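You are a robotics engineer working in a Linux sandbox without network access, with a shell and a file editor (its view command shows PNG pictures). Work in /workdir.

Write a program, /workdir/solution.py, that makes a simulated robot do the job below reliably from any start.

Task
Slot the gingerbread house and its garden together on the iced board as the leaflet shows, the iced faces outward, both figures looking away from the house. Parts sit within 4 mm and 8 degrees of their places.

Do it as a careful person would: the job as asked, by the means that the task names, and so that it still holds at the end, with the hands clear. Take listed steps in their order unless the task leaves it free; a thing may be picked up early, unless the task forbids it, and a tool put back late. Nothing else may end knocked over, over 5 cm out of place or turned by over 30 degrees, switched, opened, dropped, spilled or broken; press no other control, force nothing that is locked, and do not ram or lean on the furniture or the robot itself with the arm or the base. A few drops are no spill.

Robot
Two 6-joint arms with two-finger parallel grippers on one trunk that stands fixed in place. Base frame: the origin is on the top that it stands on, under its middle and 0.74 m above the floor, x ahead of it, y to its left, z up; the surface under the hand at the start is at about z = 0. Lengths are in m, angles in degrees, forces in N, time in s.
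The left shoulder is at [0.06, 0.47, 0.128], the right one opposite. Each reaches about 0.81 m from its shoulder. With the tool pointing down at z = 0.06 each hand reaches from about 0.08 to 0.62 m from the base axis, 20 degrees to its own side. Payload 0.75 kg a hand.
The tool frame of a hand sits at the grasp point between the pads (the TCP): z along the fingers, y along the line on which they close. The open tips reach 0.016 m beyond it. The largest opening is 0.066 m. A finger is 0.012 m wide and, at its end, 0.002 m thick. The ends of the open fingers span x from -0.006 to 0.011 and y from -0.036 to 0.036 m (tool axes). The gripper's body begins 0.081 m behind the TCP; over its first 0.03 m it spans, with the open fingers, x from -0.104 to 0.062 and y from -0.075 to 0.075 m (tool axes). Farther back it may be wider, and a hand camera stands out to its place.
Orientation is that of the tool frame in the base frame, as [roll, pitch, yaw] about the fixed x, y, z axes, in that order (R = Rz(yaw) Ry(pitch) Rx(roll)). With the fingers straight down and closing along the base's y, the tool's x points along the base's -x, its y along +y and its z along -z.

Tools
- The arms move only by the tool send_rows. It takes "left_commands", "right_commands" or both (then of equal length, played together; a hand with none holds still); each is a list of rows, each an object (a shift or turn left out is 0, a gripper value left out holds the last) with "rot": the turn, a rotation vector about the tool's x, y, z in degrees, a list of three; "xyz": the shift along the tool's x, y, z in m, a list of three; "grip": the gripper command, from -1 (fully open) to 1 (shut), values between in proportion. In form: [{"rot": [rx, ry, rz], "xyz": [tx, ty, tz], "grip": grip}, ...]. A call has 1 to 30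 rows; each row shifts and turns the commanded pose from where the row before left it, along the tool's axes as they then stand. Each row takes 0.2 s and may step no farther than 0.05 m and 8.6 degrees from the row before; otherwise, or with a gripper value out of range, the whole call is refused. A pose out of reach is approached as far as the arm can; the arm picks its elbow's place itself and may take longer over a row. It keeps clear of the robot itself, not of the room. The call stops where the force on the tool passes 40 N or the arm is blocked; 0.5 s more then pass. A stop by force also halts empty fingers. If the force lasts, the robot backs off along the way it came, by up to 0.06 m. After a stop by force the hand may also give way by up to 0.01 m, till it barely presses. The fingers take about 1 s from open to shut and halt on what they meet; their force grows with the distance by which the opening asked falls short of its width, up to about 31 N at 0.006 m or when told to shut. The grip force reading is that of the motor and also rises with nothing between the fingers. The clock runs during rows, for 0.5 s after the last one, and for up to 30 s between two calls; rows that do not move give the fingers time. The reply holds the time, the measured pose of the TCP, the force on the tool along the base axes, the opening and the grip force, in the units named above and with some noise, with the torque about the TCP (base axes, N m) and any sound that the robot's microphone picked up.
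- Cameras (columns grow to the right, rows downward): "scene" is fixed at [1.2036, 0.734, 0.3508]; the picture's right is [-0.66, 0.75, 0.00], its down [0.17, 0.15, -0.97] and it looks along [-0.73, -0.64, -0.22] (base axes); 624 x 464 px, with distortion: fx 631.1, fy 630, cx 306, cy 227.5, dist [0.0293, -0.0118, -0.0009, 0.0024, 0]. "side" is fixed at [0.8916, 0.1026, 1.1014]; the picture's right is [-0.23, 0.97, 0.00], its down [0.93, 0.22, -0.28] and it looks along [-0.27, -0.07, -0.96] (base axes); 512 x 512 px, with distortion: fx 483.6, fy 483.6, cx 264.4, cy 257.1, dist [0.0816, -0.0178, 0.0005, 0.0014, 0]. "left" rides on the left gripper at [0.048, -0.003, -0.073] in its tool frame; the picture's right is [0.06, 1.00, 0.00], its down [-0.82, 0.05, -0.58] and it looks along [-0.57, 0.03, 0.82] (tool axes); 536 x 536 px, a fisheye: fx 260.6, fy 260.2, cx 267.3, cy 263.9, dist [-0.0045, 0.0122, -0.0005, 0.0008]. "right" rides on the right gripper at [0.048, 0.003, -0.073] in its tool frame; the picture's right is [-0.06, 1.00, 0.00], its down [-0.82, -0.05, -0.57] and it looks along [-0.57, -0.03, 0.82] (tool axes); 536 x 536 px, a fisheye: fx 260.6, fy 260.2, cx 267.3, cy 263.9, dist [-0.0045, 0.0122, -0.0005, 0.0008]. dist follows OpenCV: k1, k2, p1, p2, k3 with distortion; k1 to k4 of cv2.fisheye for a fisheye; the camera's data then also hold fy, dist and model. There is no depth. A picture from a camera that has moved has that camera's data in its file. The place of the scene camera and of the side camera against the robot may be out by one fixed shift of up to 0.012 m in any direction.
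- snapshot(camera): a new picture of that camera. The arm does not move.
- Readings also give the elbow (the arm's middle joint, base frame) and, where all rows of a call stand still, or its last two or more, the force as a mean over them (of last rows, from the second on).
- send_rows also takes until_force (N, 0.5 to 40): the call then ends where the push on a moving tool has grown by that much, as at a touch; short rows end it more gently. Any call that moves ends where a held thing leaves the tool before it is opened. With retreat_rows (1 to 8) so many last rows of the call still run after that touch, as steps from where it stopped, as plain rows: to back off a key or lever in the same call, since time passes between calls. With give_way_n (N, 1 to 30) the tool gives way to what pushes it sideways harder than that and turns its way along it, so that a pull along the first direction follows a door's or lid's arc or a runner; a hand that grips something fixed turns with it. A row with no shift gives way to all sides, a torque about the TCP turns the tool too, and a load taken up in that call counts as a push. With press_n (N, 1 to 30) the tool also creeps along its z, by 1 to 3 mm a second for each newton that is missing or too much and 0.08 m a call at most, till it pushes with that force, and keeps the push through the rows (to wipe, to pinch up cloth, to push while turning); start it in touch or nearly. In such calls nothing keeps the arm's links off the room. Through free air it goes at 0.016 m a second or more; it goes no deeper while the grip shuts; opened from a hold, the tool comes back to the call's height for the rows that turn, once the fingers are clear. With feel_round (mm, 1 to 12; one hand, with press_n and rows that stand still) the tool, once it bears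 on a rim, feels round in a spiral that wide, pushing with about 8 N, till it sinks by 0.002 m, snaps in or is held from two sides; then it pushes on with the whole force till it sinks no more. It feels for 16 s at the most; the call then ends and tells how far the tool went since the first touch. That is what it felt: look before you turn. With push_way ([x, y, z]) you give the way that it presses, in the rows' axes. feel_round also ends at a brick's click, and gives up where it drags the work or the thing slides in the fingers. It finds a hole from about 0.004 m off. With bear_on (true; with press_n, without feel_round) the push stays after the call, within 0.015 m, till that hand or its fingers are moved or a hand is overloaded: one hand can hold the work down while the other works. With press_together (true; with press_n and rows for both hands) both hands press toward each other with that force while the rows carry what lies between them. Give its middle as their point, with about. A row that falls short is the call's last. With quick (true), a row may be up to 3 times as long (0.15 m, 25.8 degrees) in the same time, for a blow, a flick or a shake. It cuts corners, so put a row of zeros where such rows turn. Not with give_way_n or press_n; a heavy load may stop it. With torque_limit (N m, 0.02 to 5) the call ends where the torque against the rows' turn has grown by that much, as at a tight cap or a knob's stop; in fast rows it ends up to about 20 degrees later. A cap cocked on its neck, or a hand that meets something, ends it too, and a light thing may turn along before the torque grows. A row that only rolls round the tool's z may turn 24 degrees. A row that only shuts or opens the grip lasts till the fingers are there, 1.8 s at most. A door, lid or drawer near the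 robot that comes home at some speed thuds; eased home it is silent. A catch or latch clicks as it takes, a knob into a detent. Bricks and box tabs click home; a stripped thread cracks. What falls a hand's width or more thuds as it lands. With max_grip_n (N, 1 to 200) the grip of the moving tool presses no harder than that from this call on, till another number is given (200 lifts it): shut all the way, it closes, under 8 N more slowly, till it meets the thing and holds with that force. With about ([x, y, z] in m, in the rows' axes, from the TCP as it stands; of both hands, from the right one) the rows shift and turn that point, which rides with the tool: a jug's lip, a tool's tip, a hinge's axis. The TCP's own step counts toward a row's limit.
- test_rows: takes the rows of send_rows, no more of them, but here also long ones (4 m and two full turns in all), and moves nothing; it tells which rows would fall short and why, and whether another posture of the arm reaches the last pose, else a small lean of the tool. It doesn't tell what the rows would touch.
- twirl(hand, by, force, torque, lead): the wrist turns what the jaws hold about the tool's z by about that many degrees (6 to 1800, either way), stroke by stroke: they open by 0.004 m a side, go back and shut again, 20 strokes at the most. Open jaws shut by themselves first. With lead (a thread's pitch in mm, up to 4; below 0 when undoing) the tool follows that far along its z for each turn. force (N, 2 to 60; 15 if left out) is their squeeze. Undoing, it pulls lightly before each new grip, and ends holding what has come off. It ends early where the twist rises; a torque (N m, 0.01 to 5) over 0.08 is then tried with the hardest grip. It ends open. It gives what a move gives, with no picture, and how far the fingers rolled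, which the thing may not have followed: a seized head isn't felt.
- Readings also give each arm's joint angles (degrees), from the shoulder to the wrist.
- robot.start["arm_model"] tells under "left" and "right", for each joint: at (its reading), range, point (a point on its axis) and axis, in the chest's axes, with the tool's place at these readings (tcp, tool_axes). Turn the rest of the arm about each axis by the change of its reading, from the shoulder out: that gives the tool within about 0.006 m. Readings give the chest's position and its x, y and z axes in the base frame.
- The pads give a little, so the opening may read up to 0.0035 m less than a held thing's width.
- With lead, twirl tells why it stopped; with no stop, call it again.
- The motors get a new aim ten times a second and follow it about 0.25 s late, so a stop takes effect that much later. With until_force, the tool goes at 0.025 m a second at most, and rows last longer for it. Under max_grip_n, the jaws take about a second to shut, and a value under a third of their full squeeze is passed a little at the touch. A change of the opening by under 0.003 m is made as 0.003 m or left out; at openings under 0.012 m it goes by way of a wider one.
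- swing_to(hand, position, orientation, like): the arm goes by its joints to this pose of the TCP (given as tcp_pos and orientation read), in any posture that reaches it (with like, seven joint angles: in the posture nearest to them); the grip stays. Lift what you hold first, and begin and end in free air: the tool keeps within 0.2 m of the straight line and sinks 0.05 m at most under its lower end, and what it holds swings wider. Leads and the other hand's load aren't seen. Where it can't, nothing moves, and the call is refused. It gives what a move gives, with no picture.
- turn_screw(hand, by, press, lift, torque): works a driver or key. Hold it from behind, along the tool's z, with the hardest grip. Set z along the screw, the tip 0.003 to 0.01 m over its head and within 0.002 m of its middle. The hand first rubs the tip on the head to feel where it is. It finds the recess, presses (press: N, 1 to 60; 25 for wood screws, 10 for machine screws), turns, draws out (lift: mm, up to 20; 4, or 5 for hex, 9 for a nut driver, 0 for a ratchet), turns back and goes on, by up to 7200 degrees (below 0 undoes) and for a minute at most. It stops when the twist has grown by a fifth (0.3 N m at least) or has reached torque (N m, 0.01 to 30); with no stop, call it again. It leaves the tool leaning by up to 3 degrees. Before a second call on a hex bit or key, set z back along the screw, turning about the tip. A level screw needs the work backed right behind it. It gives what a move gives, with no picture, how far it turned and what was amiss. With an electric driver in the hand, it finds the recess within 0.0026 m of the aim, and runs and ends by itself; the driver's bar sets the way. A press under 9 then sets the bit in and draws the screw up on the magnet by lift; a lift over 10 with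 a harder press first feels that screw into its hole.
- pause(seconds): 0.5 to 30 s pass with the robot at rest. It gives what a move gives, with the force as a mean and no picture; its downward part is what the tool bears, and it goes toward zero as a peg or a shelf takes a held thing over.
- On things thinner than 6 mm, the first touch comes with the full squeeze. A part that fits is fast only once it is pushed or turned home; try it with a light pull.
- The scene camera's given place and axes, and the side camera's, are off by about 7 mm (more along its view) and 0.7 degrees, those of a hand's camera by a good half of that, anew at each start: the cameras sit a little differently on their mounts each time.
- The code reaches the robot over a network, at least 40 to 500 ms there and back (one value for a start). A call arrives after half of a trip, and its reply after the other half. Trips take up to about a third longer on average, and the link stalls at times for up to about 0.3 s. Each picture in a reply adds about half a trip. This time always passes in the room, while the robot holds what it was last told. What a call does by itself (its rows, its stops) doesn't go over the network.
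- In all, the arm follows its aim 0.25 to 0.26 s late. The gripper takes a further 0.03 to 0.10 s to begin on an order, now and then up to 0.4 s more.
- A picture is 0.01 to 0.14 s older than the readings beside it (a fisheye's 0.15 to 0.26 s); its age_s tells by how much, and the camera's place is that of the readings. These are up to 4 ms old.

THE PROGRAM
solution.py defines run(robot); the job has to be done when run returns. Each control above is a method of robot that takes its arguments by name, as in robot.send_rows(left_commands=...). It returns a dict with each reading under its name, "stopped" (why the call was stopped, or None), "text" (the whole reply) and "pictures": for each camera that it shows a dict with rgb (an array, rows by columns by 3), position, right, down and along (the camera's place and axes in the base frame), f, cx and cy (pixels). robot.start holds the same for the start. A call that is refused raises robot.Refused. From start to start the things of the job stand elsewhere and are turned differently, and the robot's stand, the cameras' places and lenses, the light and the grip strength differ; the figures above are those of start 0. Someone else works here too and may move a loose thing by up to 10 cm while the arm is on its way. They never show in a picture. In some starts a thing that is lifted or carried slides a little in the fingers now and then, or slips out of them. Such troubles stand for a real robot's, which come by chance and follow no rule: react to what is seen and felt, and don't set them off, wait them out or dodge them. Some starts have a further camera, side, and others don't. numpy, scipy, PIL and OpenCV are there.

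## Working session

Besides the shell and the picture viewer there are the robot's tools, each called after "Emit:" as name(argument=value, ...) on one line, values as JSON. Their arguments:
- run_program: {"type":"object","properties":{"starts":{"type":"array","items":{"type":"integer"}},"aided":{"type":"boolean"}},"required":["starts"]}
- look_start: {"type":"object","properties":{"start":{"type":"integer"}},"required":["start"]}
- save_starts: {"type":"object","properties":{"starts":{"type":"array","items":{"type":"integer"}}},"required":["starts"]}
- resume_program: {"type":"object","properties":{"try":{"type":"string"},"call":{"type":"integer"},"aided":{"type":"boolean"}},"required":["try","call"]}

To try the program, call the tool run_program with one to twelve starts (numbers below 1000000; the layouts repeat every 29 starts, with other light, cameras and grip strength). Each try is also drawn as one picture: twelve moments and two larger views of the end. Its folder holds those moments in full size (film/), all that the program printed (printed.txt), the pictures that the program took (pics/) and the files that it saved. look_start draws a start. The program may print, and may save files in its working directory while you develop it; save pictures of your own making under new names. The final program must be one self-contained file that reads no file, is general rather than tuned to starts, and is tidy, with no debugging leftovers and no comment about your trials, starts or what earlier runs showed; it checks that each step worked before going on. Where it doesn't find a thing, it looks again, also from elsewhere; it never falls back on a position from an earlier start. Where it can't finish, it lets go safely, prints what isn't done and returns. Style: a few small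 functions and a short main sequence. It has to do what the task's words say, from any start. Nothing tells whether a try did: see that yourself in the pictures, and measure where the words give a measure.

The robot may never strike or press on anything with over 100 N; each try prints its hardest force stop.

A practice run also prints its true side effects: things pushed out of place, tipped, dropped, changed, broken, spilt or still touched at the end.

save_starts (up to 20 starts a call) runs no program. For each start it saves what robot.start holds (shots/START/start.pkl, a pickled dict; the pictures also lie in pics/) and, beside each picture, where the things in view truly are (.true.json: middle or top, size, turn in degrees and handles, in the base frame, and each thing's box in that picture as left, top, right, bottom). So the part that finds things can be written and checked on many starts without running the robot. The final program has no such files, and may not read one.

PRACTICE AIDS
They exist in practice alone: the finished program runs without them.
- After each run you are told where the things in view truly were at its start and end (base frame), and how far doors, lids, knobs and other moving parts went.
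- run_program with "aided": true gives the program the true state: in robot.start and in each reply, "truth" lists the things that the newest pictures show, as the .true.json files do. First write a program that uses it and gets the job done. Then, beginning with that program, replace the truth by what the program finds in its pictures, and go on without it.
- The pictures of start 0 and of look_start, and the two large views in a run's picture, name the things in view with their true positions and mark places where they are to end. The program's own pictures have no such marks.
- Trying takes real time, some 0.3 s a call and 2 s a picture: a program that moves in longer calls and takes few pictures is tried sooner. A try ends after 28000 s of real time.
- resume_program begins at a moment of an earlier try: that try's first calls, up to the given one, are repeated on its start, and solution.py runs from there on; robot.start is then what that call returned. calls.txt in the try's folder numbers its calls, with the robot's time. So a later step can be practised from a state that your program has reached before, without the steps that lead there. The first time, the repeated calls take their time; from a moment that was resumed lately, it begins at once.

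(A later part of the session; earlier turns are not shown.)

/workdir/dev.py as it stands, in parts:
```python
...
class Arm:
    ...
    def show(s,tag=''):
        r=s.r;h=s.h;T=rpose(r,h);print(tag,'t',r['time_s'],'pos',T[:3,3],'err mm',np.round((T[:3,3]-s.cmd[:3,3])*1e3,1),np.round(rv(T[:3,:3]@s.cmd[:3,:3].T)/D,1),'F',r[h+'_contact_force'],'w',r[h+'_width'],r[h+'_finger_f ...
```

```bash
cd /workdir; cat src/p6*.py src/p7*.py
```

```text
# ---------------------------------------------------------------- moving

class Arm(ArmModel):
    """Drives an arm whose soft joints stick until the command leads them by some play; poses are true ones."""

    STIFFNESS = np.array([43, 265, 227, 10.4, 37, 10.4])

    def __init__(self, robot, belief, name):
        super().__init__(belief, name)
        self.robot, self.command = robot, None
        self.take_readings(robot.start)

    def take_readings(self, reply):
        tool = shift(reply[self.name + "_tcp_pos"])
        tool[:3, :3] = Rotation.from_euler("xyz", reply[self.name + "_orientation"], degrees=True).as_matrix()
        q = joint_angles(self.shoulder, tool)
        if np.isnan(q).any():
            q = np.delete(reply[self.name + "_joint angles"], 2) * DEG * np.where((1, 0, 0, 1, 0, 1), -self.side, 1)
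        self.read(q, reply[self.name + "_width"])

    def hear(self, reply):
        self.take_readings(reply)
        self.partner.take_readings(reply)
        if reply["stopped"]:
            self.command = self.q
            raise Trouble(f"the {self.name} arm stopped: {reply['stopped']}")

    def posture(self, pose):
        q = joint_angles(self.shoulder, pose @ inverse(from_twist(self.slack)))
        if not ((q > LOW - 7 * DEG) & (q < HIGH + 7 * DEG)).all():
            raise Trouble(f"a pose is out of the {self.name} arm's reach")
        return q

    def reading(self, posture):
        return posture - self.bend(posture - self.bend(posture))

    def aim(self, q, lean):
        """The command under which the joints read q while they slide in the direction of the lean."""
        load = -gravity_torques(*chain(self.shoulder, q))
        play = np.array([0.12, 0.1, 0.1, 0.05, 0.18, 0.15]) + np.array([0, 0.13, 0.06, 0, 0, 0]) * np.abs(load)
        return q + (play * lean + np.array([0, 0.165, 0.085, 0, 0, 0]) * load) * DEG

    def anchor(self):
        """Sets the command outright, in free air, to the one under which the arm stays where it is."""
        command = self.aim(self.q, 0)
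        tool = chain(self.shoulder, command)[0]
        try:
            self.hear(self.robot.swing_to(
                hand=self.name, position=tool[:3, 3].tolist(),
                orientation=Rotation.from_matrix(tool[:3, :3]).as_euler("xyz", degrees=True).tolist()))
        except self.robot.Refused:
            pass
        self.command = command

    def send(self, commands, grip=None, **options):
        poses = chain(self.shoulder, np.vstack([self.command, *commands]))[0]
        twists = [to_twist(inverse(a) @ b) for a, b in zip(poses, poses[1:])]
        rows = [{"xyz": twist[:3].tolist(), "rot": (twist[3:] / DEG).tolist()} for twist in twists]
        if grip is not None:
            rows[0]["grip"] = float(grip)
        for first in range(0, len(rows), 30):
            reply = self.robot.send_rows(**{self.name + "_commands": rows[first:first + 30]}, **options)
            self.hear(reply)
            if "out of reach" in reply["text"]:
                self.anchor()
                raise Trouble(f"the {self.name} arm fell short")
        self.command = commands[-1]

    def rows_to(self, start, end, pace):
        poses = chain(self.shoulder, np.linspace(start, end, 9))[0]
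        distance, angle = 8 * np.max([gap(a, b) for a, b in zip(poses, poses[1:])], 0)
        return list(np.linspace(start, end, int(max(distance / pace, angle / min(8 * DEG, 5 * pace))) + 2)[1:])

    def drive(self, goals, pace, rests=0):
        """Takes the joints through readings; before a joint turns round, its play is taken up."""
        commands, q = [self.command], self.q
        for goal in goals:
            lean = np.clip((goal - q) / (0.08 * DEG), -1, 1)
            if np.abs(self.aim(q, lean) - commands[-1]).max() > 0.3 * DEG:
                commands += self.rows_to(commands[-1], self.aim(q, lean), 0.04)
            commands += self.rows_to(commands[-1], self.aim(goal, lean), pace)
            q = goal
        self.send(commands[1:] + commands[-1:] * rests)

    def travel(self, route):
        self.drive([self.reading(q) for before, q in zip(route, route[1:]) if np.any(q != before)] or [self.q], 0.03, 3)
        self.anchor()

    def glide(self, *poses, pace=6 * MM):
        """Moves the hand along straight lines through poses."""
        poses = [self.pose(), *poses]
        self.drive([self.reading(self.posture(blend(a, b, share))) for a, b in zip(poses, poses[1:])
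                    for share in np.linspace(0, 1, int(np.dot(gap(a, b), (60, 10))) + 2)[1:]], pace)

    def levers(self, spot):
        """How a spot of the tool moves and turns with each joint."""
        _, _, axes, points = self.state()
        return np.vstack([np.cross(axes, apply(self.pose(), spot) - points).T, axes.T])

    def error(self, target, spot):
        return np.r_[apply(target, spot) - apply(self.pose(), spot), to_twist(target @ inverse(self.pose()))[3:]]

    def step(self, target, spot, force=np.zeros(3), rests=2):
        """A short move that brings a spot of the tool to where it is at a target pose, and pushes there."""
        weights = 1 / sigmas(0.3, 0.3, 0.8, 0.5, 0.5, 0.3)
        levers = self.levers(spot)
        scaled = levers * weights[:, None]
        change = np.linalg.solve(scaled.T @ scaled + np.eye(6) * 1000, scaled.T @ (self.error(target, spot) * weights))
        self.drive([self.q + change + force @ levers[:3] / self.STIFFNESS], 3 * MM, rests)

    def settle(self, target, spot=np.zeros(3), tolerance=0.8 * MM):
        """Works the hand toward a pose until the spot is within the tolerance, or as near as it gets."""
        for _ in range(4):
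            if np.linalg.norm(self.error(target, spot) * (1, 1, 0.3, 0.02, 0.02, 0.04)) < tolerance:
                break
            self.step(target, spot)

    def relax(self):
        self.drive([self.q], 5 * MM)

    def set_opening(self, width):
        if abs(width - self.opening) > 3 * MM:
            self.send([self.command], np.clip(1 - width / 0.033, -1, 1))

    def squeeze(self, force):
        self.send([self.command], 1, max_grip_n=force)

    def snapshot(self):
        self.hear(self.robot.pause(seconds=0.5))
        return Picture(self, self.robot.snapshot(camera=self.name)["pictures"][self.name])


# ---------------------------------------------------------------- looking about

FOUND, SEATED = sigmas(8, 8, 0.4, 0.05, 0.05, 3), sigmas(0.4, 0.4, 0.15, 0.4, 0.15, 0.8)
FLAT_DOUBT, FREE_DOUBT = sigmas(1, 1, 0, 0, 0, 0.4), sigmas(1, 1, 1, 1.5, 1.5, 1.5)
ALL_ROUND = np.arange(0, 360, 6) * DEG
LOLLIPOP_POSTURES = [at(z=10, pitch=81), at(z=10, pitch=108), at(z=10, pitch=128), at(z=29, pitch=81), at(z=58)]
LOLLIPOP_DOUBT = sigmas(2, 2, 2, 5, 7, 0.1)

# Poses of the left hand from which it surveys its half of the table; the right hand mirrors them.
SURVEY = [(420, 330, 270, 0, 0, 0), (450, 250, 270, -80, 0, 0), (450, 130, 240, -70, 20, -70), (500, 200, 250, -135, 10, -80),
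          (550, 330, 220, -160, 10, 0), (420, 480, 220, -50, 25, -60), (450, 280, 220, 40, 20, 30)]


def survey_pose(side, x, y, z, looking, tilt, toward):
    axis = apply(at(yaw=side * toward, pitch=-tilt), -EZ)
    return aimed(np.array([x, side * y, z]) * MM, axis, np.cross(at(yaw=side * looking)[:3, 0], axis))


class Bench:
    """The robot and what it knows of the table, with the means to look and to get about."""

    def __init__(self, robot):
        self.belief, self.things = Belief(), []
        self.left, self.right = self.arms = [Arm(robot, self.belief, name) for name in ("left", "right")]
        self.left.partner, self.right.partner = self.right, self.left
        self.sight = Sight(self.belief, self.arms, self.things)
        self.room = Room(self.sight)
        self.board, self.leaflet = self.add("board"), self.add("leaflet")
        self.racks = {arm: self.add("rack") for arm in self.arms}
        for arm, rack in self.racks.items():
            self.things += [Thing(self.belief, kind, rack, local, SEATED * (3 if kind == "chimney" else 1))
                            for kind, local in RACKS[arm.name]]
        self.lollipops = [self.add("lollipop") for _ in range(2)]

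    def add(self, kind):
        self.things.append((Lollipop if kind == "lollipop" else Thing)(self.belief, kind, None, NOWHERE, FOUND))
        return self.things[-1]

    def go(self, arm, posture):
        """Takes an arm to a posture; the other one makes way if need be."""
        try:
            route = self.room.route(arm, arm.state()[0], posture)
        except Barred:
            arm.partner.travel(self.room.route(arm.partner, arm.partner.state()[0], arm.partner.rest))
            route = self.room.route(arm, arm.state()[0], posture)
        arm.travel(route)

    def retire(self, arm):
        if np.abs(arm.state()[0] - arm.rest).max() > 5 * DEG:
            self.go(arm, arm.rest)

    def head(self, thing):
        """The thing with which this one moves as one."""
        return thing.parent if isinstance(thing.parent, Thing) and not thing.apart else thing

    def look(self, arm):
        """Takes a picture and matches all that should be in it; gives the picture and the things that were seen."""
        picture, seen = arm.snapshot(), set()
        heads = [thing for thing in self.things if self.head(thing) is thing and thing.pose()[2, 3] > -1]
        for head in sorted(heads, key=lambda thing: thing.parent is not None):
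            members = [head] + [thing for thing in self.things if thing is not head and self.head(thing) is head]
            self.belief.loosen(head.block, FREE_DOUBT * 0.3 if head.wobbly else FLAT_DOUBT * 0.1 * (head.parent is None))
            if self.sight.match(picture, members) or self.retry(picture, members):
                seen |= {thing for thing in members if thing is head or thing.support > 0.4 and thing.edges_seen > 10}
        return picture, seen

    def retry(self, picture, members):
        """Matches again with more doubt, where much of a thing should have been in view."""
        head, before = members[0], self.belief.covariance.copy()
        if sum(thing.edges_seen for thing in members) < 40 or head is self.leaflet:
            return False
        self.belief.loosen(head.block, FLAT_DOUBT * 7 if head.kind in ("board", "rack") else FREE_DOUBT * 4)
        if self.sight.match(picture, members, 0.65):
            return True
        self.belief.covariance = before
        return False

    def locate(self, pictures, thing):
        if thing is self.board:
            search = [at(z=18)], ((0.33, 0.68), (-0.25, 0.25)), ALL_ROUND, FOUND, 4 * MM
        elif thing is self.leaflet:
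            search = [at()], ((0.15, 0.45), (-0.25, 0.25)), ALL_ROUND[10:21], sigmas(8, 8, 1, 0.5, 0.1, 3), 8 * MM, 5
        elif thing.kind == "rack":
            side = 1 if thing is self.racks[self.left] else -1
            search = [at(z=20)], ((0.33, 0.68), sorted((side * 0.12, side * 0.58))), ALL_ROUND[8:23], FOUND, 4 * MM
        else:
            search = LOLLIPOP_POSTURES, ((0.2, 0.76), (-0.1, 0.7)), ALL_ROUND, LOLLIPOP_DOUBT, 2.5 * MM
        return self.sight.locate(pictures, thing, *search)

    def survey(self):
        """Finds all things; the varied views also calibrate the arms."""
        pictures = []
        for arm in self.arms:
            above = shift(np.maximum((0.33, 0, 0.27) - arm.pose()[:3, 3], 0) * (1, 0, 1)) @ arm.pose()
            arm.anchor()
            arm.glide(above, pace=0.03)
            arm.travel([arm.q, arm.rest])
        for arm in self.arms:
            for number, view in enumerate(SURVEY):
                arm.travel([arm.q, arm.posture(survey_pose(arm.side, *view))])
                pictures.append(self.look(arm)[0])
                for thing in (self.racks[arm], self.board)[:1 + (number > 0)]:
                    if thing.local is NOWHERE:
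                        self.locate(pictures[-1:], thing)
            arm.travel([arm.q, arm.rest])
        self.locate(pictures, self.leaflet)
        for lollipop in self.lollipops:
            self.locate(pictures[:len(SURVEY)], lollipop)

    def watch(self, arm, thing, pose=None, others=None, near=None, avoid=()):
        """Brings an arm's camera to where it sees a thing well, as it stands or as it will stand at a pose."""
        poses = {each: each.pose() for each in self.things}
        poses[thing] = thing.pose() if pose is None else pose
        rows = thing.spheres() if thing.kind not in ("board", "rack") else np.c_[RNG.uniform(-0.1, 0.1, (60, 2)), np.zeros(60)]
        points = apply(poses[thing], rows[::len(rows) // 60 + 1, :3])
        others = arm.partner.state()[0][None] if others is None else np.array(others)
        facing = poses[thing][:3, 2 if thing.kind in ("board", "rack") else 1] * (0.3 if thing.kind == "lollipop" else 1)
        for _ in range(3):
            posture = self.room.viewpoint(arm, points, facing, poses, others, arm.q if near is None else near, avoid)
            try:
                return self.go(arm, posture)
            except Barred:
                avoid = [*avoid, (chain(arm.shoulder, posture)[0] @ arm.mount)[:3, 3]]
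        raise Barred(f"no way to a view of the {thing.kind}")

    def study(self, arm, lollipop):
        """Settles how a lollipop lies, from close by and from several sides."""
        pictures, eyes = [], []
        for _ in range(3):
            self.watch(arm, lollipop, avoid=eyes)
            pictures.append(self.look(arm)[0])
            eyes.append(arm.camera()[:3, 3])
        region = lollipop.pose()[:2, 3:] + (-0.02, 0.02)
        if not self.sight.locate(pictures, lollipop, LOLLIPOP_POSTURES, region, ALL_ROUND, LOLLIPOP_DOUBT, 1.2 * MM):
            raise Missing(lollipop)

    def find(self, thing):
        """Searches for a thing that is not where it was, from one view after the other."""
        arms, pictures = sorted(self.arms, key=lambda arm: -arm.side * thing.pose()[1, 3]), []
        thing.put(None, NOWHERE, FOUND)
        for arm in arms:
            for view in SURVEY:
                self.go(arm, arm.posture(survey_pose(arm.side, *view)))
                pictures.append(self.look(arm)[0])
                if len(pictures) > 1 and self.locate(pictures[-2:], thing):
                    return
            self.retire(arm)
        raise Trouble(f"the {thing.kind} is nowhere to be seen")
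```

```bash
cd /workdir; cat src/p8*.py src/p9*.py
```

```text
# ---------------------------------------------------------------- the work

# Where a part is tried again after it missed its opening, in mm beside the place where that is seen.
SCATTER = np.array([(0, 0), (0, 0), (0, 1), (0, -1), (1.5, 0), (-1.5, 0), (0, 2), (0, -2), (2.5, 1), (-2.5, -1)])

GOOD, POOR = 1.8, 4.5

# The yaw of the board that suits each kind of part and those that follow it.
WISHED_YAWS = {"wall": 180, "door": 180, "door gable": 180, "window gable": 180, "roof": 165, "chimney": 150,
               "lower tree": 135, "upper tree": 135, "lollipop": 195, "snowman": 210, "man": 210, "fence": 210}


def misfit(part, place):
    """How far a part lies from a place, as a share of what is allowed; a lollipop may lean in its hole."""
    middle = shift(part.bounds()[0])
    allowed = (4.5 * MM, 9 * DEG) if part.kind == "lollipop" else (2.6 * MM if part.wobbly else 3.5 * MM, 7 * DEG)
    return min(np.max(np.divide(gap(place @ at(yaw=yaw) @ middle, part.pose() @ middle), allowed))
               for yaw in (range(0, 360, 2) if part.kind == "lollipop" else JOINTS[part.kind].turns))


class Builder(Bench):
    """Takes parts, fits them and shifts the board into reach."""

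    def load(self, arm):
        return next((thing for thing in self.things if thing.parent is arm), None)

    def widest(self, arm, tool, width, ignore):
        """The widest opening that leaves the fingers room at a pose."""
        openings = np.minimum(width + np.array([24, 19, 14, 10, 7, 5]) * MM, 0.066)
        q = np.array([arm.posture(tool), arm.posture(tool @ blend(np.eye(4), BACK, 0.5))])
        gaps = [self.room.space(*arm.spheres(q, opening), ignore).min() for opening in openings]
        return openings[np.argmax(np.minimum(np.array(gaps) + 1 * MM, (openings - width) / 2) + 0.05 * openings)]

    def spread(self, arm, opening):
        """Opens the fingers where they have room."""
        if self.room.space(*arm.spheres(arm.state()[0], max(opening, arm.opening))).min() < 10 * MM:
            self.retire(arm)
        arm.set_opening(opening)

    def grip(self, arm, thing, grasp, width):
        """Closes the fingers on a thing after a last look at it."""
        before, opening = thing.pose(), arm.opening
        self.go(arm, arm.posture(before @ grasp @ BACK))
        self.look(arm)
        if np.dot(gap(before @ grasp, thing.pose() @ grasp), (1, 0.03)) > 8 * MM:
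            raise Trouble(f"the {thing.kind} has moved")
        tool = thing.pose() @ grasp
        arm.settle(tool @ BACK, tolerance=1.5 * MM)
        arm.glide(tool @ blend(np.eye(4), BACK, 0.25))
        arm.settle(tool @ blend(np.eye(4), BACK, 0.25))
        arm.settle(tool, tolerance=0.7 * MM)
        arm.squeeze(12 if thing.kind == "lollipop" else 32 if width < 10 * MM or thing is self.board else 20)
        if not max(width - 4.5 * MM, 1 * MM) < arm.opening < width + 2 * MM:
            self.release(arm, opening)
            raise Trouble(f"the fingers missed the {thing.kind}")

    def release(self, arm, opening, share=1.):
        arm.relax()
        arm.set_opening(opening)
        arm.glide(arm.pose() @ blend(np.eye(4), BACK, share))

    def take(self, plan):
        arm, part, before = plan.arm, plan.part, plan.part.pose()
        tool = before @ plan.roll @ plan.grasp
        self.retire(arm.partner)
        self.spread(arm, self.widest(arm, tool, plan.width, (part,)))
        self.watch(arm, part, near=arm.posture(tool @ BACK))
        if part not in self.look(arm)[1]:
            raise Missing(part)
        if np.dot(gap(before, part.pose()), (1, 0.03)) > 8 * MM:
            raise Trouble(f"the {part.kind} has moved")
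        self.grip(arm, part, plan.roll @ plan.grasp, plan.width)
        self.attach(plan)
        arm.glide(shift(EZ * 0.024) @ arm.pose())

    def attach(self, plan):
        """The closed fingers have squared the part up; where it lies between them is less sure."""
        arm, part = plan.arm, plan.part
        slip = to_twist(inverse(arm.pose()) @ part.pose() @ plan.roll @ plan.grasp) * (1, 0, 1, 0, 1, 0)
        part.put(arm, from_twist(slip) @ inverse(plan.grasp), np.zeros(6))
        self.doubt_grasp(plan, 1)

    def doubt_grasp(self, plan, scale):
        doubt = sigmas(1.2, 0.25, 1.2, 0.3, 2.5, 0.3) if plan.width < 10 * MM else sigmas(1.2, 0.4, 1.2, 2, 4, 2)
        spread = adjoint(inverse(plan.part.local)) * doubt * scale
        self.belief.covariance[np.ix_(plan.part.block, plan.part.block)] += spread @ spread.T

    def inspect(self, plan):
        """Both cameras see how the part lies in the fingers and where its base is."""
        seen = self.look(plan.arm.partner)[1] | self.look(plan.arm)[1]
        for thing in (plan.base, plan.part):
            if thing and thing not in seen:
                raise Missing(thing)

    def bring(self, plan):
        """Holds the part over its place, with the other hand's camera on it."""
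        arm, hover = plan.arm, plan.hand(plan.joint.top + HOVER, plan.tip)
        hover = shift(EZ * 0.014 + unit((arm.shoulder - hover[:3, 3]) * (1, 1, 0)) * 0.005) @ hover
        postures = [arm.posture(tool) for tool in (hover, plan.hand(0), plan.hand(0) @ BACK)]
        self.go(arm, postures[0])
        try:
            self.watch(arm.partner, plan.part, hover @ plan.part.local, postures)
        except Barred:
            self.retire(arm.partner)
        self.inspect(plan)

    def engage(self, plan, level, aside):
        """Lowers the part to where edges meet and tells whether it passes; a tipped foot is slid into its opening."""
        arm, tip, spot = plan.arm, plan.tip, apply(plan.part.local, plan.joint.foot)
        aside = aside + (0, np.sign(tip) * plan.joint.half / MM / 2)
        while plan.offset(tip)[0] > level + 15 * MM:
            height = plan.offset(tip)[0]
            arm.step(plan.hand(max(height - 12 * MM, level + 10 * MM), tip, aside), spot)
            if plan.offset(tip)[0] > height - 2 * MM:
                return False
        arm.settle(plan.hand(level + 4 * MM, tip, aside), spot)
        arm.step(plan.hand(level - 5 * MM, tip, aside), spot)
        for force in (0.4, 0.8, 1.2) if tip else (0,):
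            if plan.offset(tip)[0] > level - 3 * MM:
                push = -np.sign(tip) * force * plan.place()[:3, 1]
                arm.step(arm.pose(), spot, push)
                arm.step(arm.pose(), spot, push - 3 * plan.place()[:3, :3] @ plan.joint.own_axes[2])
        return plan.offset(tip)[0] < level - 3 * MM

    def press_home(self, plan):
        """Sets the engaged part upright and lowers it as long as it follows; tells whether it reached its seat."""
        arm, spot = plan.arm, apply(plan.part.local, plan.joint.foot)
        height, aside = plan.offset(plan.tip)
        if plan.tip:
            arm.glide(plan.hand(height - 1 * MM, 0, aside), pace=4 * MM)
        for _ in range(9):
            height, aside = plan.offset()
            arm.step(plan.hand(max(height - 8 * MM, -4 * MM), 0, aside), spot)
            if not 1 * MM < plan.offset()[0] < height - 2.5 * MM:
                break
        return plan.offset()[0] < 2.5 * MM

    def review(self, plan):
        """Looks again after a touch, which may have shifted the part in the fingers, and its base."""
        self.doubt_grasp(plan, 0.7)
        if plan.base:
            self.belief.loosen(plan.base.block, FLAT_DOUBT * 2)
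        self.inspect(plan)

    def fit(self, plan):
        """Takes the part through its joint; after a miss it is lifted a little and looked at again."""
        levels = plan.joint.levels
        for aside in SCATTER:
            if all(self.engage(plan, level, aside) for level in levels) and self.press_home(plan):
                return
            plan.arm.relax()
            self.review(plan)
            height, aside = plan.offset(plan.tip)
            levels = plan.joint.levels[plan.joint.levels < height + 5 * MM]
            if not len(levels):
                return
            plan.arm.glide(plan.hand(max(levels[0], height) + 10 * MM, plan.tip, aside))
            self.review(plan)
        raise Trouble(f"the {plan.part.kind} does not go into its place")

    def let_go(self, plan):
        """Releases the part and makes sure that it sits where it should."""
        arm, part, base = plan.arm, plan.part, plan.base
        aside = plan.offset()[1]
        opening = self.widest(arm, arm.pose(), plan.width, (part,))
        part.put(None, part.pose(), FREE_DOUBT)
        self.release(arm, opening)
        if base:
            self.belief.loosen(base.block, FLAT_DOUBT * 2)
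        for pose in (plan.joint.pose(plan.place(), 0, 0, aside), part.pose()):
            part.put(None, pose, FREE_DOUBT)
            if part in self.look(arm.partner)[1] | self.look(arm)[1]:
                break
        else:
            raise Missing(part)
        if base:
            if misfit(part, plan.place()) > 1:
                raise Trouble(f"the {part.kind} does not sit in its place")
            part.put(base, inverse(base.pose()) @ part.pose() if part.wobbly else plan.local, SEATED)

    def carry_out(self, plan):
        if plan.part.parent is not plan.arm:
            self.take(plan)
        self.bring(plan)
        self.fit(plan)
        self.let_go(plan)

    def drag(self, arm, grasp, states):
        """Draws the pinched board through states and sees how far it has twisted in the fingers."""
        board = self.board
        hold = inverse(board.pose()) @ arm.pose()
        hold[2] = grasp[2]
        hold = aimed(hold[:3, 3], hold[:3, 2], hold[:3, 1] * (1, 1, 0))
        arm.glide(*[board_pose(state) @ hold for state in states], pace=8 * MM)
        board.put(None, board_pose(board_state(arm.pose() @ inverse(hold))), sigmas(2, 2, 0.3, 0.05, 0.05, 0.3))
        swing = adjoint(shift(hold[:3, 3]))[:, 5] * 5 * DEG
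        self.belief.covariance[np.ix_(board.block, board.block)] += np.outer(swing, swing)
        self.sees_board(arm)

    def sees_board(self, arm):
        """Looks at the board with a hand that may be bent by its load."""
        self.belief.loosen(arm.block[18:], 3 * arm.SLACK)
        self.belief.loosen(self.board.block, FLAT_DOUBT * 2)
        return self.board in self.look(arm)[1]

    def unhook(self, arm, grasp, width):
        """Squares the finger to its slot, where it would stay wedged if twisted, and lifts it out."""
        for _ in range(3):
            for _ in range(3):
                if gap(self.board.pose() @ grasp, arm.pose())[1] > 3 * DEG:
                    arm.glide(self.board.pose() @ grasp)
                    self.sees_board(arm)
            low = arm.pose()
            self.release(arm, width + 4.5 * MM, 0.5)
            if self.sees_board(arm):
                arm.glide(low @ BACK)
                return
            arm.glide(low)
            self.sees_board(arm)
        self.release(arm, width + 2 * MM)
        raise Missing(self.board)

    def stroke(self, path):
        """Pinches the board and draws it along a path as far as that grip reaches."""
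        arm, grasp, width, count = plan_stroke(self.room, [arm for arm in self.arms if not self.load(arm)], self.board, path)
        self.retire(arm.partner)
        self.spread(arm, width + 4.5 * MM)
        self.grip(arm, self.board, grasp, width)
        try:
            for states in np.split(path[1:count], range(2, count - 2, 4)):
                self.drag(arm, grasp, states)
            lag = path[count - 1] - board_state(self.board.pose())
            self.drag(arm, grasp, [path[count - 1] + np.clip((*lag[:2], wrap(lag[2] / SWING) * SWING), -15 * MM, 15 * MM)])
        finally:
            self.unhook(arm, grasp, width)

    def best_plan(self, parts, joint, base, places):
        return min((plan_move(self.room, arm, part, joint, base, places) for part in parts
                    for arm in self.arms if part.parent is not arm.partner), key=lambda plan: plan.cost)

    def direct_plan(self, parts, place):
        return self.best_plan(parts, JOINTS[parts[0].kind], self.board, [place])

    def best_state(self, parts, place):
        """The cost of placing a part, and the state of the board for which it is least; long turns cost extra."""
        now, side, best = self.board.local, np.sign(parts[0].pose()[1, 3]), (np.inf, None)
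        options = [(0.4 * abs(wrap((yaw - WISHED_YAWS[parts[0].kind]) * DEG)) + 0.4 * abs(wrap(yaw * DEG - heading(now)))
                    + 0.3 * (y == 0), y, yaw) for yaw in range(0, 360, 15) for y in (0, 90 * side)]
        for extra, y, yaw in sorted(options)[:32]:
            if best[0] > GOOD + extra - 0.3:
                state = free_state(self.room, 400, y, yaw)
                self.board.local = board_pose(state)
                best = min(best, (self.direct_plan(parts, place).cost + extra, state), key=lambda entry: entry[0])
        self.board.local = now
        return best

    def stopovers(self, part):
        """Free places where a part can be set down to be taken anew: its joint, the base and the pose on that."""
        if part.kind == "lollipop":
            options = [(LAYING, None, at(x, y, 10, yaw, pitch=81)) for yaw in (180, 135, 225)
                       for y in (560, 600, 490, 420, 350, 280, 210) for x in (440, 370, 300)]
        else:
            options = [(JOINTS[part.kind], self.racks[arm], local @ at(yaw=yaw)) for arm in self.arms
                       for local in RACK_SLOTS[arm.name].get(part.kind, ()) for yaw in (0, 180)]
        rows = part.spheres()
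        return [(joint, base, local) for joint, base, local in options
                if self.room.space(apply(base.pose() @ local if base else local, rows[:, :3]) + EZ * 0.03 * (not base),
                                   rows[:, 3], (part, base), table=False).min() > (4 if base else 25) * MM]

    def detour(self, parts, place):
        """The cost of going by way of a stopover, and the plan that leads there."""
        best = np.inf, None
        for part in parts:
            stands = part.parent, part.local
            for joint, base, local in self.stopovers(part):
                if best[0] > POOR:
                    plan = self.best_plan([part], joint, base, [local])
                    if plan.cost < best[0]:
                        part.parent, part.local = base, local
                        onward = min(self.direct_plan([part], place).cost, self.best_state([part], place)[0])
                        best = min(best, (plan.cost + onward, plan), key=lambda entry: entry[0])
                        part.parent, part.local = stands
        return best

    def loose_parts(self, kind, place):
        """The parts that could go to a place: only the one in a hand or at that place, if there is one."""
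        parts = [part for part in self.things if part.kind == kind and part.parent is not self.board]
        return [part for part in parts if part.parent in self.arms
                or gap(part.pose(), self.board.pose() @ place)[0] < 0.04] or parts

    def place(self, kind, place):
        """Brings a part to its place; where that is awkward, the board is shifted or the part is taken anew."""
        parts = self.loose_parts(kind, place)
        for part in parts:
            if kind == "lollipop" and part.parent is None:
                self.study(self.left, part)
        plan = self.direct_plan(parts, place)
        if plan.cost > GOOD:
            cost, state = self.best_state(parts, place)
            if min(cost, plan.cost) > POOR:
                around, stopover = self.detour(parts, place)
                if around + 1 < min(cost, plan.cost):
                    self.carry_out(stopover)
                    return False
            for _ in range(8 if cost < plan.cost - 0.3 else 0):
                self.stroke(board_path(self.room, board_state(self.board.pose()), state))
                plan = self.direct_plan(parts, place)
                if np.dot(gap(self.board.pose(), board_pose(state)), (1, SWING)) < (50 if plan.cost < cost + 0.3 else 15) * MM:
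                    break
        if np.isinf(plan.cost):
            raise Trouble(f"no way to bring the {kind} to its place")
        self.carry_out(plan)
        return True

    def fitted(self, kind, place):
        return next((part for part in self.things if part.kind == kind and part.parent is self.board
                     and gap(part.local, place)[0] < 0.03), None)

    def undone(self):
        return [step for step in STEPS if not self.fitted(*step)]

    def audit(self):
        """Measures every fitted part by itself, from several sides; those out of place count as loose again."""
        places = {self.fitted(kind, place): place for kind, place in STEPS if self.fitted(kind, place)}
        chimney, seen, eyes = self.fitted(*STEPS[7]), set(), []
        for part in places:
            self.belief.loosen(part.block, FREE_DOUBT * (3 if part.wobbly else 1.5))
            part.apart = True
        for arm, target in [(arm, target) for target in (self.board, chimney or self.board) for arm in self.arms]:
            self.watch(arm, target, avoid=eyes)
            seen |= self.look(arm)[1]
            eyes.append(arm.camera()[:3, 3])
        for part, place in places.items():
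            for arm in self.arms:
                if part not in seen or misfit(part, self.board.pose() @ place) > 1:
                    self.watch(arm, part)
                    seen |= self.look(arm)[1]
            if part not in seen and part.edges_seen > 40 or misfit(part, self.board.pose() @ place) > 1:
                part.put(None, part.pose(), FREE_DOUBT)
        for part in places:
            part.apart = part.wobbly

    def recover(self, trouble):
        """Lifts the hands clear and brings what is believed up to date."""
        for arm in self.arms:
            if self.room.clearance(arm, arm.state()[0][None])[0, 0] < 10 * MM:
                arm.glide(shift(EZ * 0.03) @ arm.pose())
        if isinstance(trouble, Missing) and self.head(trouble.thing).kind in ("board", "rack", "lollipop"):
            if trouble.thing.parent not in self.arms:
                self.find(self.head(trouble.thing))


def build(builder, kind, place):
    """Tries a step of the leaflet until it is done or all tries are spent."""
    trouble = None
    for _ in range(5):
        try:
            if trouble:
                builder.recover(trouble)
            if builder.place(kind, place):
                return True
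            trouble = None
        except Trouble as caught:
            print(caught)
            trouble = caught
    return False


def run(robot):
    builder = Builder(robot)
    builder.survey()
    for _ in range(3):
        if builder.undone() and all(build(builder, kind, place) for kind, place in builder.undone()):
            builder.audit()
        else:
            break
    for arm in builder.arms:
        builder.retire(arm)
    if builder.undone():
        print("Not done:", ", ".join(kind for kind, _ in builder.undone()))
```

```bash
cd /workdir; cat dbg.py sol_dev.py ed.py lg.sh rs.py show.py build.sh
```

```text
"""debug hooks around core (development only)"""
import sys,pickle,time,traceback,os
sys.path.insert(0,'/workdir')
from core import *
import core,dev,vt
np.set_printoptions(precision=1,suppress=True,linewidth=200)
G={'n':0,'calls':0,'t0':time.time()}
def L(*a):
    with open('log.txt','a') as f: print(*a,file=f)
def tw(T): t=to_twist(T);return '[%.1f %.1f %.1f | %.1f %.1f %.1f]'%(*(t[:3]/MM),*(t[3:]/DEG))
def bs(b): s=board_state(b.board.pose());return '(%.0f,%.0f,%.0f)'%(s[0]/MM,s[1]/MM,s[2]/SWING/DEG%360)
def wrap_method(cls,name,before=None,after=None):
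    f=getattr(cls,name)
    def g(self,*a,**k):
        if before: before(self,*a,**k)
        r=f(self,*a,**k)
        if after: after(self,r,*a,**k)
        return r
    setattr(cls,name,g)
def state(b):
    ix=lambda p: None if p is None else p.name if isinstance(p,ArmModel) else b.things.index(p)
    return {'things':[(t.kind,ix(t.parent),None if t.local is NOWHERE else t.local.copy()) for t in b.things],'arms':[(a.errors.copy(),a.q,a.opening,a.white_balance,a.command) for a in b.arms],'cov':np.float32(b.belief.covariance)}
def restore(b,s):
    for t,(k,p,l) in zip(b.things,s['things']):
        t.parent=None if p is None else getattr(b,p) if isinstance(p,str) else b.things[p];t.local=NOWHERE if l is None else l
    for a,(e,q,o,w,c) in zip(b.arms,s['arms']): a.errors[:]=e;a.q,a.opening,a.white_balance,a.command,a.cached=q,o,w,c,None
    b.belief.covariance=np.float64(s['cov'])
def after_snap(a,r):
    G['n']+=1;b=G['b']
    pickle.dump((state(b),a.name,G['raw']),open('look%03d.pkl'%G['n'],'wb'))
_P=Picture.__init__
def P(self,arm,data): G['raw']=data;_P(self,arm,data)
Picture.__init__=P
wrap_method(Arm,'snapshot',after=after_snap)
def after_look(b,r,arm):
    pic,seen=r;o=''
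    for h in b.things:
        if b.head(h) is h and h.local is not NOWHERE:
            f=[x for x in b.things if b.head(x) is h];n=sum(x.edges_seen for x in f)
            if n>=12: o+=' %s%s:%d/%d'%('' if h in seen else '!',h.kind[:6],100*sum(x.support*x.edges_seen for x in f)/n,n)
    L('   look %d %s%s'%(G['n'],arm.name[0],o))
wrap_method(Bench,'look',after=after_look)
def after_init(b,r,robot):
    G['b']=b
    for name in ('send_rows','swing_to','pause','snapshot'):
        def mk(f):
            def g(**k): G['calls']+=1;r=f(**k);G['time']=r.get('time_s',G.get('time'));return r
            return g
        try: setattr(robot,name,mk(getattr(robot,name)))
        except AttributeError: pass
wrap_method(Bench,'__init__',after=after_init)
def after_send(a,r,*x,**k):
    if G.get('trace'): G['trace'](a)
wrap_method(Arm,'send',after=after_send)
def before_fit(b,plan):
    L('   inhand',tw(plan.part.local@plan.grasp),'q',plan.arm.q/DEG);G['eng']=0
    def tr(a):
        h,s=plan.offset(plan.tip);L('      h %.1f aside %s rot'%(h/MM,s),to_twist(inverse(plan.place())@plan.part.pose())[3:]/DEG)
    G['trace']=tr
def end_trace(*a,**k): G['trace']=None
wrap_method(Builder,'fit',before=before_fit)
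def after_eng(b,r,plan,level,aside): G['eng']+=not r;L('    engage %.0f'%(level/MM),aside,r)
wrap_method(Builder,'engage',after=after_eng)
wrap_method(Builder,'press_home',after=lambda b,r,p:L('    home',r))
wrap_method(Builder,'let_go',before=end_trace)
def before_co(b,plan):
    G['trace']=None;L('MOVE',plan.part.kind,plan.arm.name,'cost %.1f width %.0f lean %.0f tip %d'%(plan.cost,plan.width/MM,np.arccos(-plan.grasp[2,2])/DEG,plan.tip),'grasp at',plan.grasp[:3,3]/MM,'board',bs(b),'call',G['calls'],'t %.0f'%(time.time()-G['t0']))
def after_co(b,r,plan):
    L('DONE',plan.part.kind,'misses',G['eng'],'seen at',G.get('seat'));G.setdefault('sum',[]).append('%s%s'%(plan.part.kind[:2],G['eng'] or ''))
wrap_method(Builder,'carry_out',before=before_co,after=after_co)
def before_put(t,parent,local,sigma):
    if isinstance(parent,Thing): G['seat']=tw(inverse(parent.pose()@local)@t.pose())
wrap_method(Thing,'put',before=before_put)
def before_grip(b,arm,thing,grasp,width): G['g0']=thing.pose()
def after_grip(b,r,arm,thing,grasp,width): L('   grip',thing.kind,'w %.1f'%(arm.opening/MM),'err',tw(inverse(thing.pose()@grasp)@arm.pose()),'q',arm.q/DEG)
wrap_method(Builder,'grip',before=before_grip,after=after_grip)
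def before_stroke(b,path):
    G['trace']=None;L('STROKE',bs(b),'to',path[-1]/(MM,MM,SWING*DEG),'n',len(path),'call',G['calls']);G['trace']=lambda a:L('      board',bs(b))
def after_stroke(b,r,path): G['trace']=None;L('   stroke end',bs(b));G.setdefault('sum',[]).append('S')
wrap_method(Builder,'stroke',before=before_stroke,after=after_stroke)
def before_rec(b,trouble):
    G['trace']=None;L('TROUBLE',trouble,'call',G['calls'],' <'.join('%s'%f.name for f in traceback.extract_tb(trouble.__traceback__)[::-1] if f.name!='g'))
wrap_method(Builder,'recover',before=before_rec)
def after_survey(b,r): L('SURVEY',[(t.kind,np.round(t.pose()[:3,3]*1e3).tolist(),round(heading(t.pose())/DEG)) for t in b.things if t.parent is None])
wrap_method(Bench,'survey',after=after_survey)
def before_release(b,arm,opening,share=1): L('   release w %.1f'%(arm.opening/MM))
wrap_method(Builder,'release',before=before_release)
def after_review(b,r,plan):
    h,s=plan.offset(plan.tip);L('    review h %.1f'%(h/MM),s,'inhand',tw(plan.part.local@plan.grasp))
wrap_method(Builder,'review',after=after_review)
def after_study(b,r,arm,t): L('STUDY',np.round(t.pose()[:3,3]*1e3,1),'axis',np.round(t.pose()[:3,2],2).tolist())
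wrap_method(Bench,'study',after=after_study)
def after_audit(b,r):
    for kind,place in STEPS:
        p=min([p for p in b.things if p.kind==kind],key=lambda p:gap(p.pose(),b.board.pose()@place)[0]);m=misfit(p,b.board.pose()@place)
        if m>.4 or p.parent is not b.board or p.wobbly: L('AUDIT',kind,'%.2f'%m,tw(inverse(b.board.pose()@place)@p.pose()),'' if p.parent is b.board else 'LOOSE')
wrap_method(Builder,'audit',after=after_audit)
def before_hear(a,reply):
    if reply['stopped'] or 'out of reach' in reply['text'] or 'sound' in reply['text'] or 'hear' in reply['text']:
        L('EVENT call',G['calls'],reply['stopped'],[l for l in reply['text'].split('\n') if not l.startswith(('left_','right_','chest','time_s'))])
wrap_method(Arm,'hear',before=before_hear)
def finish():
    print(' '.join(G.get('sum',[])),'| calls',G['calls'],'looks',G['n'],'real %.0f'%(time.time()-G['t0']),'cpu %.0f'%time.process_time())
    pickle.dump(state(G['b']),open('end.pkl','wb'))
def resumed(robot,run,n):
    """builder in the state before look n of a run (resume at the pause before that snapshot)"""
    b=Builder(robot);s,name,raw=pickle.load(open(f'/workdir/runs/{run}/look{n:03d}.pkl','rb'));restore(b,s)
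    for a in b.arms: a.take_readings(robot.start)
    b.look(getattr(b,name));return b
import sys; sys.path.insert(0,'/workdir')
from dbg import *
def run(robot):
    try: core.run(robot)
    finally: finish()
def sub(f,a,b):
    f='/workdir/'+(f if '.' in f else 'src/'+[x for x in __import__('os').listdir('/workdir/src') if x.startswith(f)][0])
    s=open(f).read(); assert s.count(a)==1,(f,a,s.count(a)); open(f,'w').write(s.replace(a,b))
def span(f,a,z,b):
    """replace from a up to (not including) z"""
    f='/workdir/src/'+[x for x in __import__('os').listdir('/workdir/src') if x.startswith(f)][0]
    s=open(f).read(); assert s.count(a)==1,(f,a,s.count(a)); i=s.index(a);j=s.index(z,i+1) if z else len(s); open(f,'w').write(s[:i]+b+s[j:])
#!/bin/sh
# lg.sh RUN_START PATTERN BEFORE AFTER: log lines around the first match (no traces)
grep -v '^      ' /workdir/runs/$1*/log.txt | grep -m${5:-1} -B$3 -A$4 -e "$2" | cut -c1-${W:-170}
"""python rs.py RUN N..: call number at which to resume for look N"""
import sys
c=[int(l.split()[0]) for l in open(f'/workdir/runs/{sys.argv[1]}/calls.txt') if 'snapshot' in l]
print([c[int(n)-1]-1 for n in sys.argv[2:]])
"""python show.py RUN N [N..]: look pictures with the model drawn after matching -> w/show.png"""
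import sys;from dbg import *
import fake
def load(run,n):
    s,name,raw=pickle.load(open(f'{run}/look{n:03d}.pkl','rb'));b=Builder(fake.FakeRobot(0));restore(b,s);a=getattr(b,name)
    a.snapshot=lambda:Picture(a,raw);return b,a
if __name__=='__main__':
    import dbg;dbg.L=print
    run=sorted(__import__('glob').glob('/workdir/runs/'+sys.argv[1]+'*'))[0];ims=[]
    for arg in sys.argv[2:]:
        n,*crop=map(int,arg.split(','));b,a=load(run,n);pic,seen=b.look(a)
        k=1 if not crop else max(1,536//crop[2]);im=vt.draw(b.sight,pic,[t for t in b.things if t.local is not NOWHERE],k=max(k,1)) if not os.environ.get('RAW') else cv2.resize(np.uint8(np.clip(pic.rgb*255,0,255)),None,fx=k,fy=k,interpolation=cv2.INTER_CUBIC)
        if crop: x,y,w=crop;im=cv2.resize(im[y*k:(y+w)*k,x*k:(x+w)*k],(536,536))
        ims.append(im)
    while len(ims)>3 and len(ims)%3: ims.append(ims[0]*0)
    cv2.imwrite('/workdir/w/show.png',np.vstack([np.hstack(ims[i:i+3]) for i in range(0,len(ims),3)])[:,:,::-1])
#!/bin/sh
cd /workdir && cat src/p*.py > core.py
```

```bash
cd /workdir; ls runs/033_start39 runs/033_start39/pics runs/033_start39/film; cat solution.py; cat runs/033_start39/printed.txt | head -40; for s in 33 35 39; do echo == $s; grep -E 'AUDIT|TROUBLE|EVENT' runs/032_start$s/log.txt | cut -c1-200; tail -2 runs/032_start$s/printed.txt; done
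```

```text
runs/033_start39:
calls.txt
film
film.png
pics
printed.txt
solution.py

runs/033_start39/film:
00_0s.png
01_49s.png
02_97s.png
03_169s.png
04_262s.png
05_414s.png
06_580s.png
07_765s.png
08_944s.png
09_1171s.png
10_1441s.png
11_1639s.png

runs/033_start39/pics:
1049_scene.json
1049_scene.png
1050_side.json
1050_side.png
1051_left.json
1051_left.png
import pickle
def run(robot):
    print(robot.start['text'])
    for c in ('scene','side','left'):
        try: robot.snapshot(camera=c)
        except Exception as e: print(e)
time_s: 1638.0
left_tcp_pos: [0.3618, 0.586, 0.0663]
left_orientation: [-121.1, 24.5, -159.3]
left_contact_force: [1.1, 3.5, 0.8]
left_torque: [-0.25, -0.02, -0.33]
left_width: 0.0215
left_finger_force: 0.1
left_joint angles: [-52.3, 17.1, 0.0, 125.0, 59.3, 78.0, -81.4]
left_elbow: [0.1489, 0.5851, 0.397]
right_tcp_pos: [0.4708, -0.1182, 0.0932]
right_orientation: [177.9, 22.5, -153.3]
right_contact_force: [-1.3, -0.8, -0.5]
right_torque: [0.05, -0.09, -0.01]
right_width: 0.0298
right_finger_force: 0.1
right_joint angles: [42.0, 25.1, 0.0, 83.7, -5.0, 49.1, 17.4]
right_elbow: [0.1949, -0.349, 0.374]
left joints allow a turn about the tool's z of: [90.0, -250.0]
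the left forearm leant on something, up to 35 N
chest position: [0.0, -0.0002, 0.1279]
chest axes: [[1.0, 0.0, 0.0], [0.0, 1.0, 0.0001], [0.0, -0.0001, 1.0]]
stops so far: 1
stopped in row 5 (left hand): the arm was blocked (forearm on something outside); the commanded pose is now the measured one
== 33
TROUBLE the chimney does not sit in its place call 535 let_go <carry_out <place <build
AUDIT wall 0.55 [0.7 1.0 1.1 | -1.3 -0.5 -0.0] 
AUDIT door gable 0.57 [1.5 -0.6 -1.2 | 0.4 -0.3 -0.3] 
AUDIT roof 0.66 [-2.1 -0.2 -1.0 | -0.1 0.0 0.1] 
AUDIT roof 0.66 [2.1 0.8 0.5 | 0.3 -0.2 -0.5] 
AUDIT chimney 2.59 [0.6 -6.7 -0.8 | -0.2 0.5 -0.0] LOOSE
AUDIT lower tree 0.41 [0.7 0.4 -1.3 | 1.5 -0.2 -0.6] 
AUDIT upper tree 0.46 [-0.7 -1.3 -0.1 | -0.6 -0.1 179.7] 
AUDIT lollipop 0.83 [-3.8 4.2 -0.5 | -7.3 -2.4 52.1] 
AUDIT lollipop 0.96 [3.2 4.3 -2.8 | -3.4 5.1 6.8] 
AUDIT door gable 0.67 [1.3 -0.7 -0.8 | 1.1 0.3 -0.1] 
AUDIT window gable 0.71 [-1.3 1.7 0.1 | 0.9 -1.2 0.2] 
AUDIT roof 0.69 [-1.6 -0.2 -1.8 | 0.1 0.2 0.3] 
AUDIT roof 0.65 [1.8 1.3 0.5 | 0.4 -0.1 -0.4] 
AUDIT chimney 0.63 [1.5 -0.4 -0.7 | 0.7 -0.5 0.1] 
AUDIT lower tree 0.49 [1.2 -0.1 -1.0 | 1.8 -0.2 -0.7] 
AUDIT upper tree 0.68 [-0.3 -2.3 -1.2 | -0.8 0.8 179.7] 
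AUDIT upper tree 0.41 [-0.3 -1.0 -0.4 | 0.8 0.4 -179.3] 
AUDIT lollipop 0.83 [-3.3 4.4 -1.5 | -7.6 -1.9 59.9] 
AUDIT lollipop 0.74 [4.0 3.7 -0.7 | -4.0 5.3 13.1] 
AUDIT fence 0.45 [0.3 1.2 -1.2 | -1.0 2.2 -179.6] 
the chimney does not sit in its place
S wa wa do do wi ro S S ro ch lo lo up up lo S lo sn ma S S ma fe fe ch | calls 1301 looks 217 real 1628 cpu 151
== 35
TROUBLE the door gable does not sit in its place call 287 let_go <carry_out <place <build
TROUBLE the roof does not sit in its place call 504 let_go <carry_out <place <build
TROUBLE the roof does not sit in its place call 551 let_go <carry_out <place <build
AUDIT wall 0.45 [-1.4 -0.5 0.1 | 0.5 -0.0 -0.4] 
AUDIT wall 0.42 [-0.2 -0.2 1.4 | -2.0 0.8 0.5] 
AUDIT door gable 0.54 [0.8 -0.7 0.1 | 1.1 0.2 0.0] 
AUDIT window gable 0.80 [-1.4 2.0 -0.1 | -0.3 -0.4 0.1] 
AUDIT roof 0.53 [-1.7 0.3 -0.7 | -0.0 0.4 0.5] 
AUDIT roof 0.89 [3.0 0.7 0.5 | 0.1 0.2 0.6] 
AUDIT chimney 0.84 [0.5 -2.8 -0.6 | -2.9 0.4 0.5] 
AUDIT upper tree 0.66 [-1.7 -1.9 -0.5 | -0.3 -0.5 -179.1] 
AUDIT lollipop 0.54 [-1.2 3.7 0.6 | -3.9 -3.1 -49.4] 
AUDIT lollipop 0.72 [-3.6 3.2 -0.0 | -4.7 -4.5 25.1] 
AUDIT fence 0.41 [0.8 1.7 -0.5 | -1.1 -4.1 179.8] 
the roof does not sit in its place
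S wa wa do do wi ro S ro ch S lo S lo up up lo S lo sn ma fe fe | calls 1482 looks 252 real 1665 cpu 150
== 39
TROUBLE the roof does not sit in its place call 588 let_go <carry_out <place <build
EVENT call 982 stopped in row 5 (left hand): the arm was blocked (forearm on something outside); the commanded pose is now the measured one ["left joints allow a turn about the tool's z of: [90.0, -25
TROUBLE the left arm stopped: stopped in row 5 (left hand): the arm was blocked (forearm on something outside); the commanded pose is now the measured one call 982 hear <send <drive <travel <go <watch
TROUBLE the snowman is not seen where it should be call 1228 take <carry_out <place <build
AUDIT door gable 0.73 [1.4 -0.5 -1.5 | 0.6 0.4 0.3] 
AUDIT window gable 0.41 [0.1 1.8 -0.6 | 0.6 -0.3 -0.0] 
AUDIT roof 0.59 [-1.9 0.1 -0.7 | -0.1 -0.1 -0.0] 
AUDIT roof 0.46 [1.5 0.5 0.1 | 0.3 -0.2 -0.0] 
AUDIT chimney 4.36 [0.4 -11.3 -1.1 | -0.3 -0.1 179.9] LOOSE
AUDIT upper tree 0.46 [-1.3 -1.1 0.0 | 0.1 0.3 0.0] 
AUDIT upper tree 0.43 [-1.0 -1.0 -0.3 | 0.5 -0.4 -179.7] 
AUDIT lollipop 0.82 [-4.1 3.7 -0.4 | -4.6 -5.8 -11.7] 
AUDIT lollipop 0.59 [3.1 1.5 -0.5 | -3.0 4.4 -15.6] 
AUDIT door 0.57 [0.5 0.5 -1.9 | 0.5 -0.4 0.8] 
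AUDIT door gable 0.42 [0.5 -0.7 -1.1 | 0.3 -0.3 -0.3] 
AUDIT roof 0.40 [-1.3 0.1 -0.6 | 0.1 0.2 0.3] 
AUDIT chimney 0.40 [-0.5 -0.1 -1.0 | -1.5 0.5 -179.6] 
AUDIT upper tree 0.42 [-0.7 -1.4 -0.1 | -0.2 -0.1 0.3] 
AUDIT upper tree 0.42 [-0.7 -0.9 -0.9 | 0.3 -0.2 -179.7] 
AUDIT lollipop 0.84 [-4.3 4.1 -0.5 | -4.8 -5.9 -8.8] 
AUDIT lollipop 0.63 [3.3 1.9 -0.8 | -3.3 4.6 -12.5] 
AUDIT man 0.42 [-1.1 -0.2 -0.6 | 0.2 -0.6 0.1] 
the snowman is not seen where it should be
S wa wa do do wi S S ro S S ro S ch lo S S lo up up lo lo S lo sn sn1 ma S ma fe fe ch | calls 1610 looks 278 real 1946 cpu 202
```

View /workdir/runs/033_start39/pics/1050_side.png

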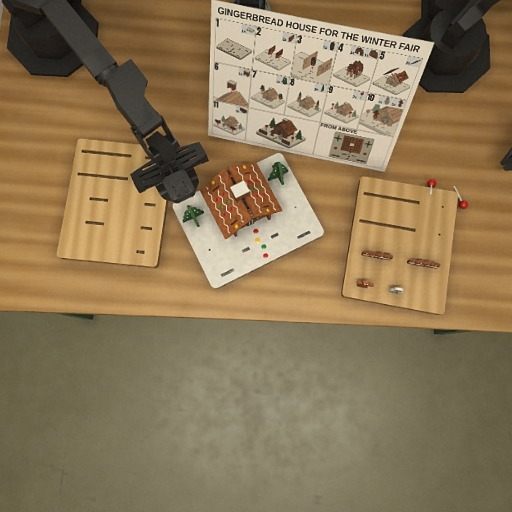

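View /workdir/runs/033_start39/film/11_1639s.png

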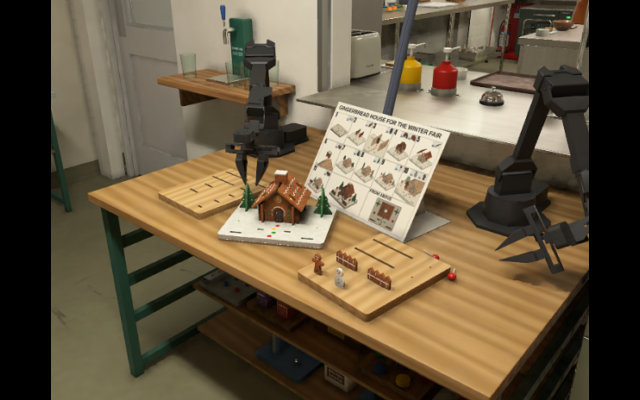

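```bash
cd /workdir; python -c "
import cv2,numpy as np,glob
a=cv2.imread('runs/033_start39/pics/1051_left.png');b=cv2.imread('runs/033_start39/pics/1049_scene.png')
b=cv2.resize(b,(720,536))
cv2.imwrite('w/show.png',np.hstack([a,b]))"; cat runs/033_start39/pics/1049_scene.json | head -c 600
```

```text
{"position": [1.4209, 0.9465, 0.6698], "right": [-0.6562, 0.7546, 0.0], "down": [0.3051, 0.2653, -0.9146], "along": [-0.6902, -0.6002, -0.4043], "f": 631.1, "cx": 306.0, "cy": 227.5, "fy": 630.0, "dist": [0.0293, -0.0118, -0.0009, 0.0024, 0], "model": "radial", "age_s": 0.035}
```

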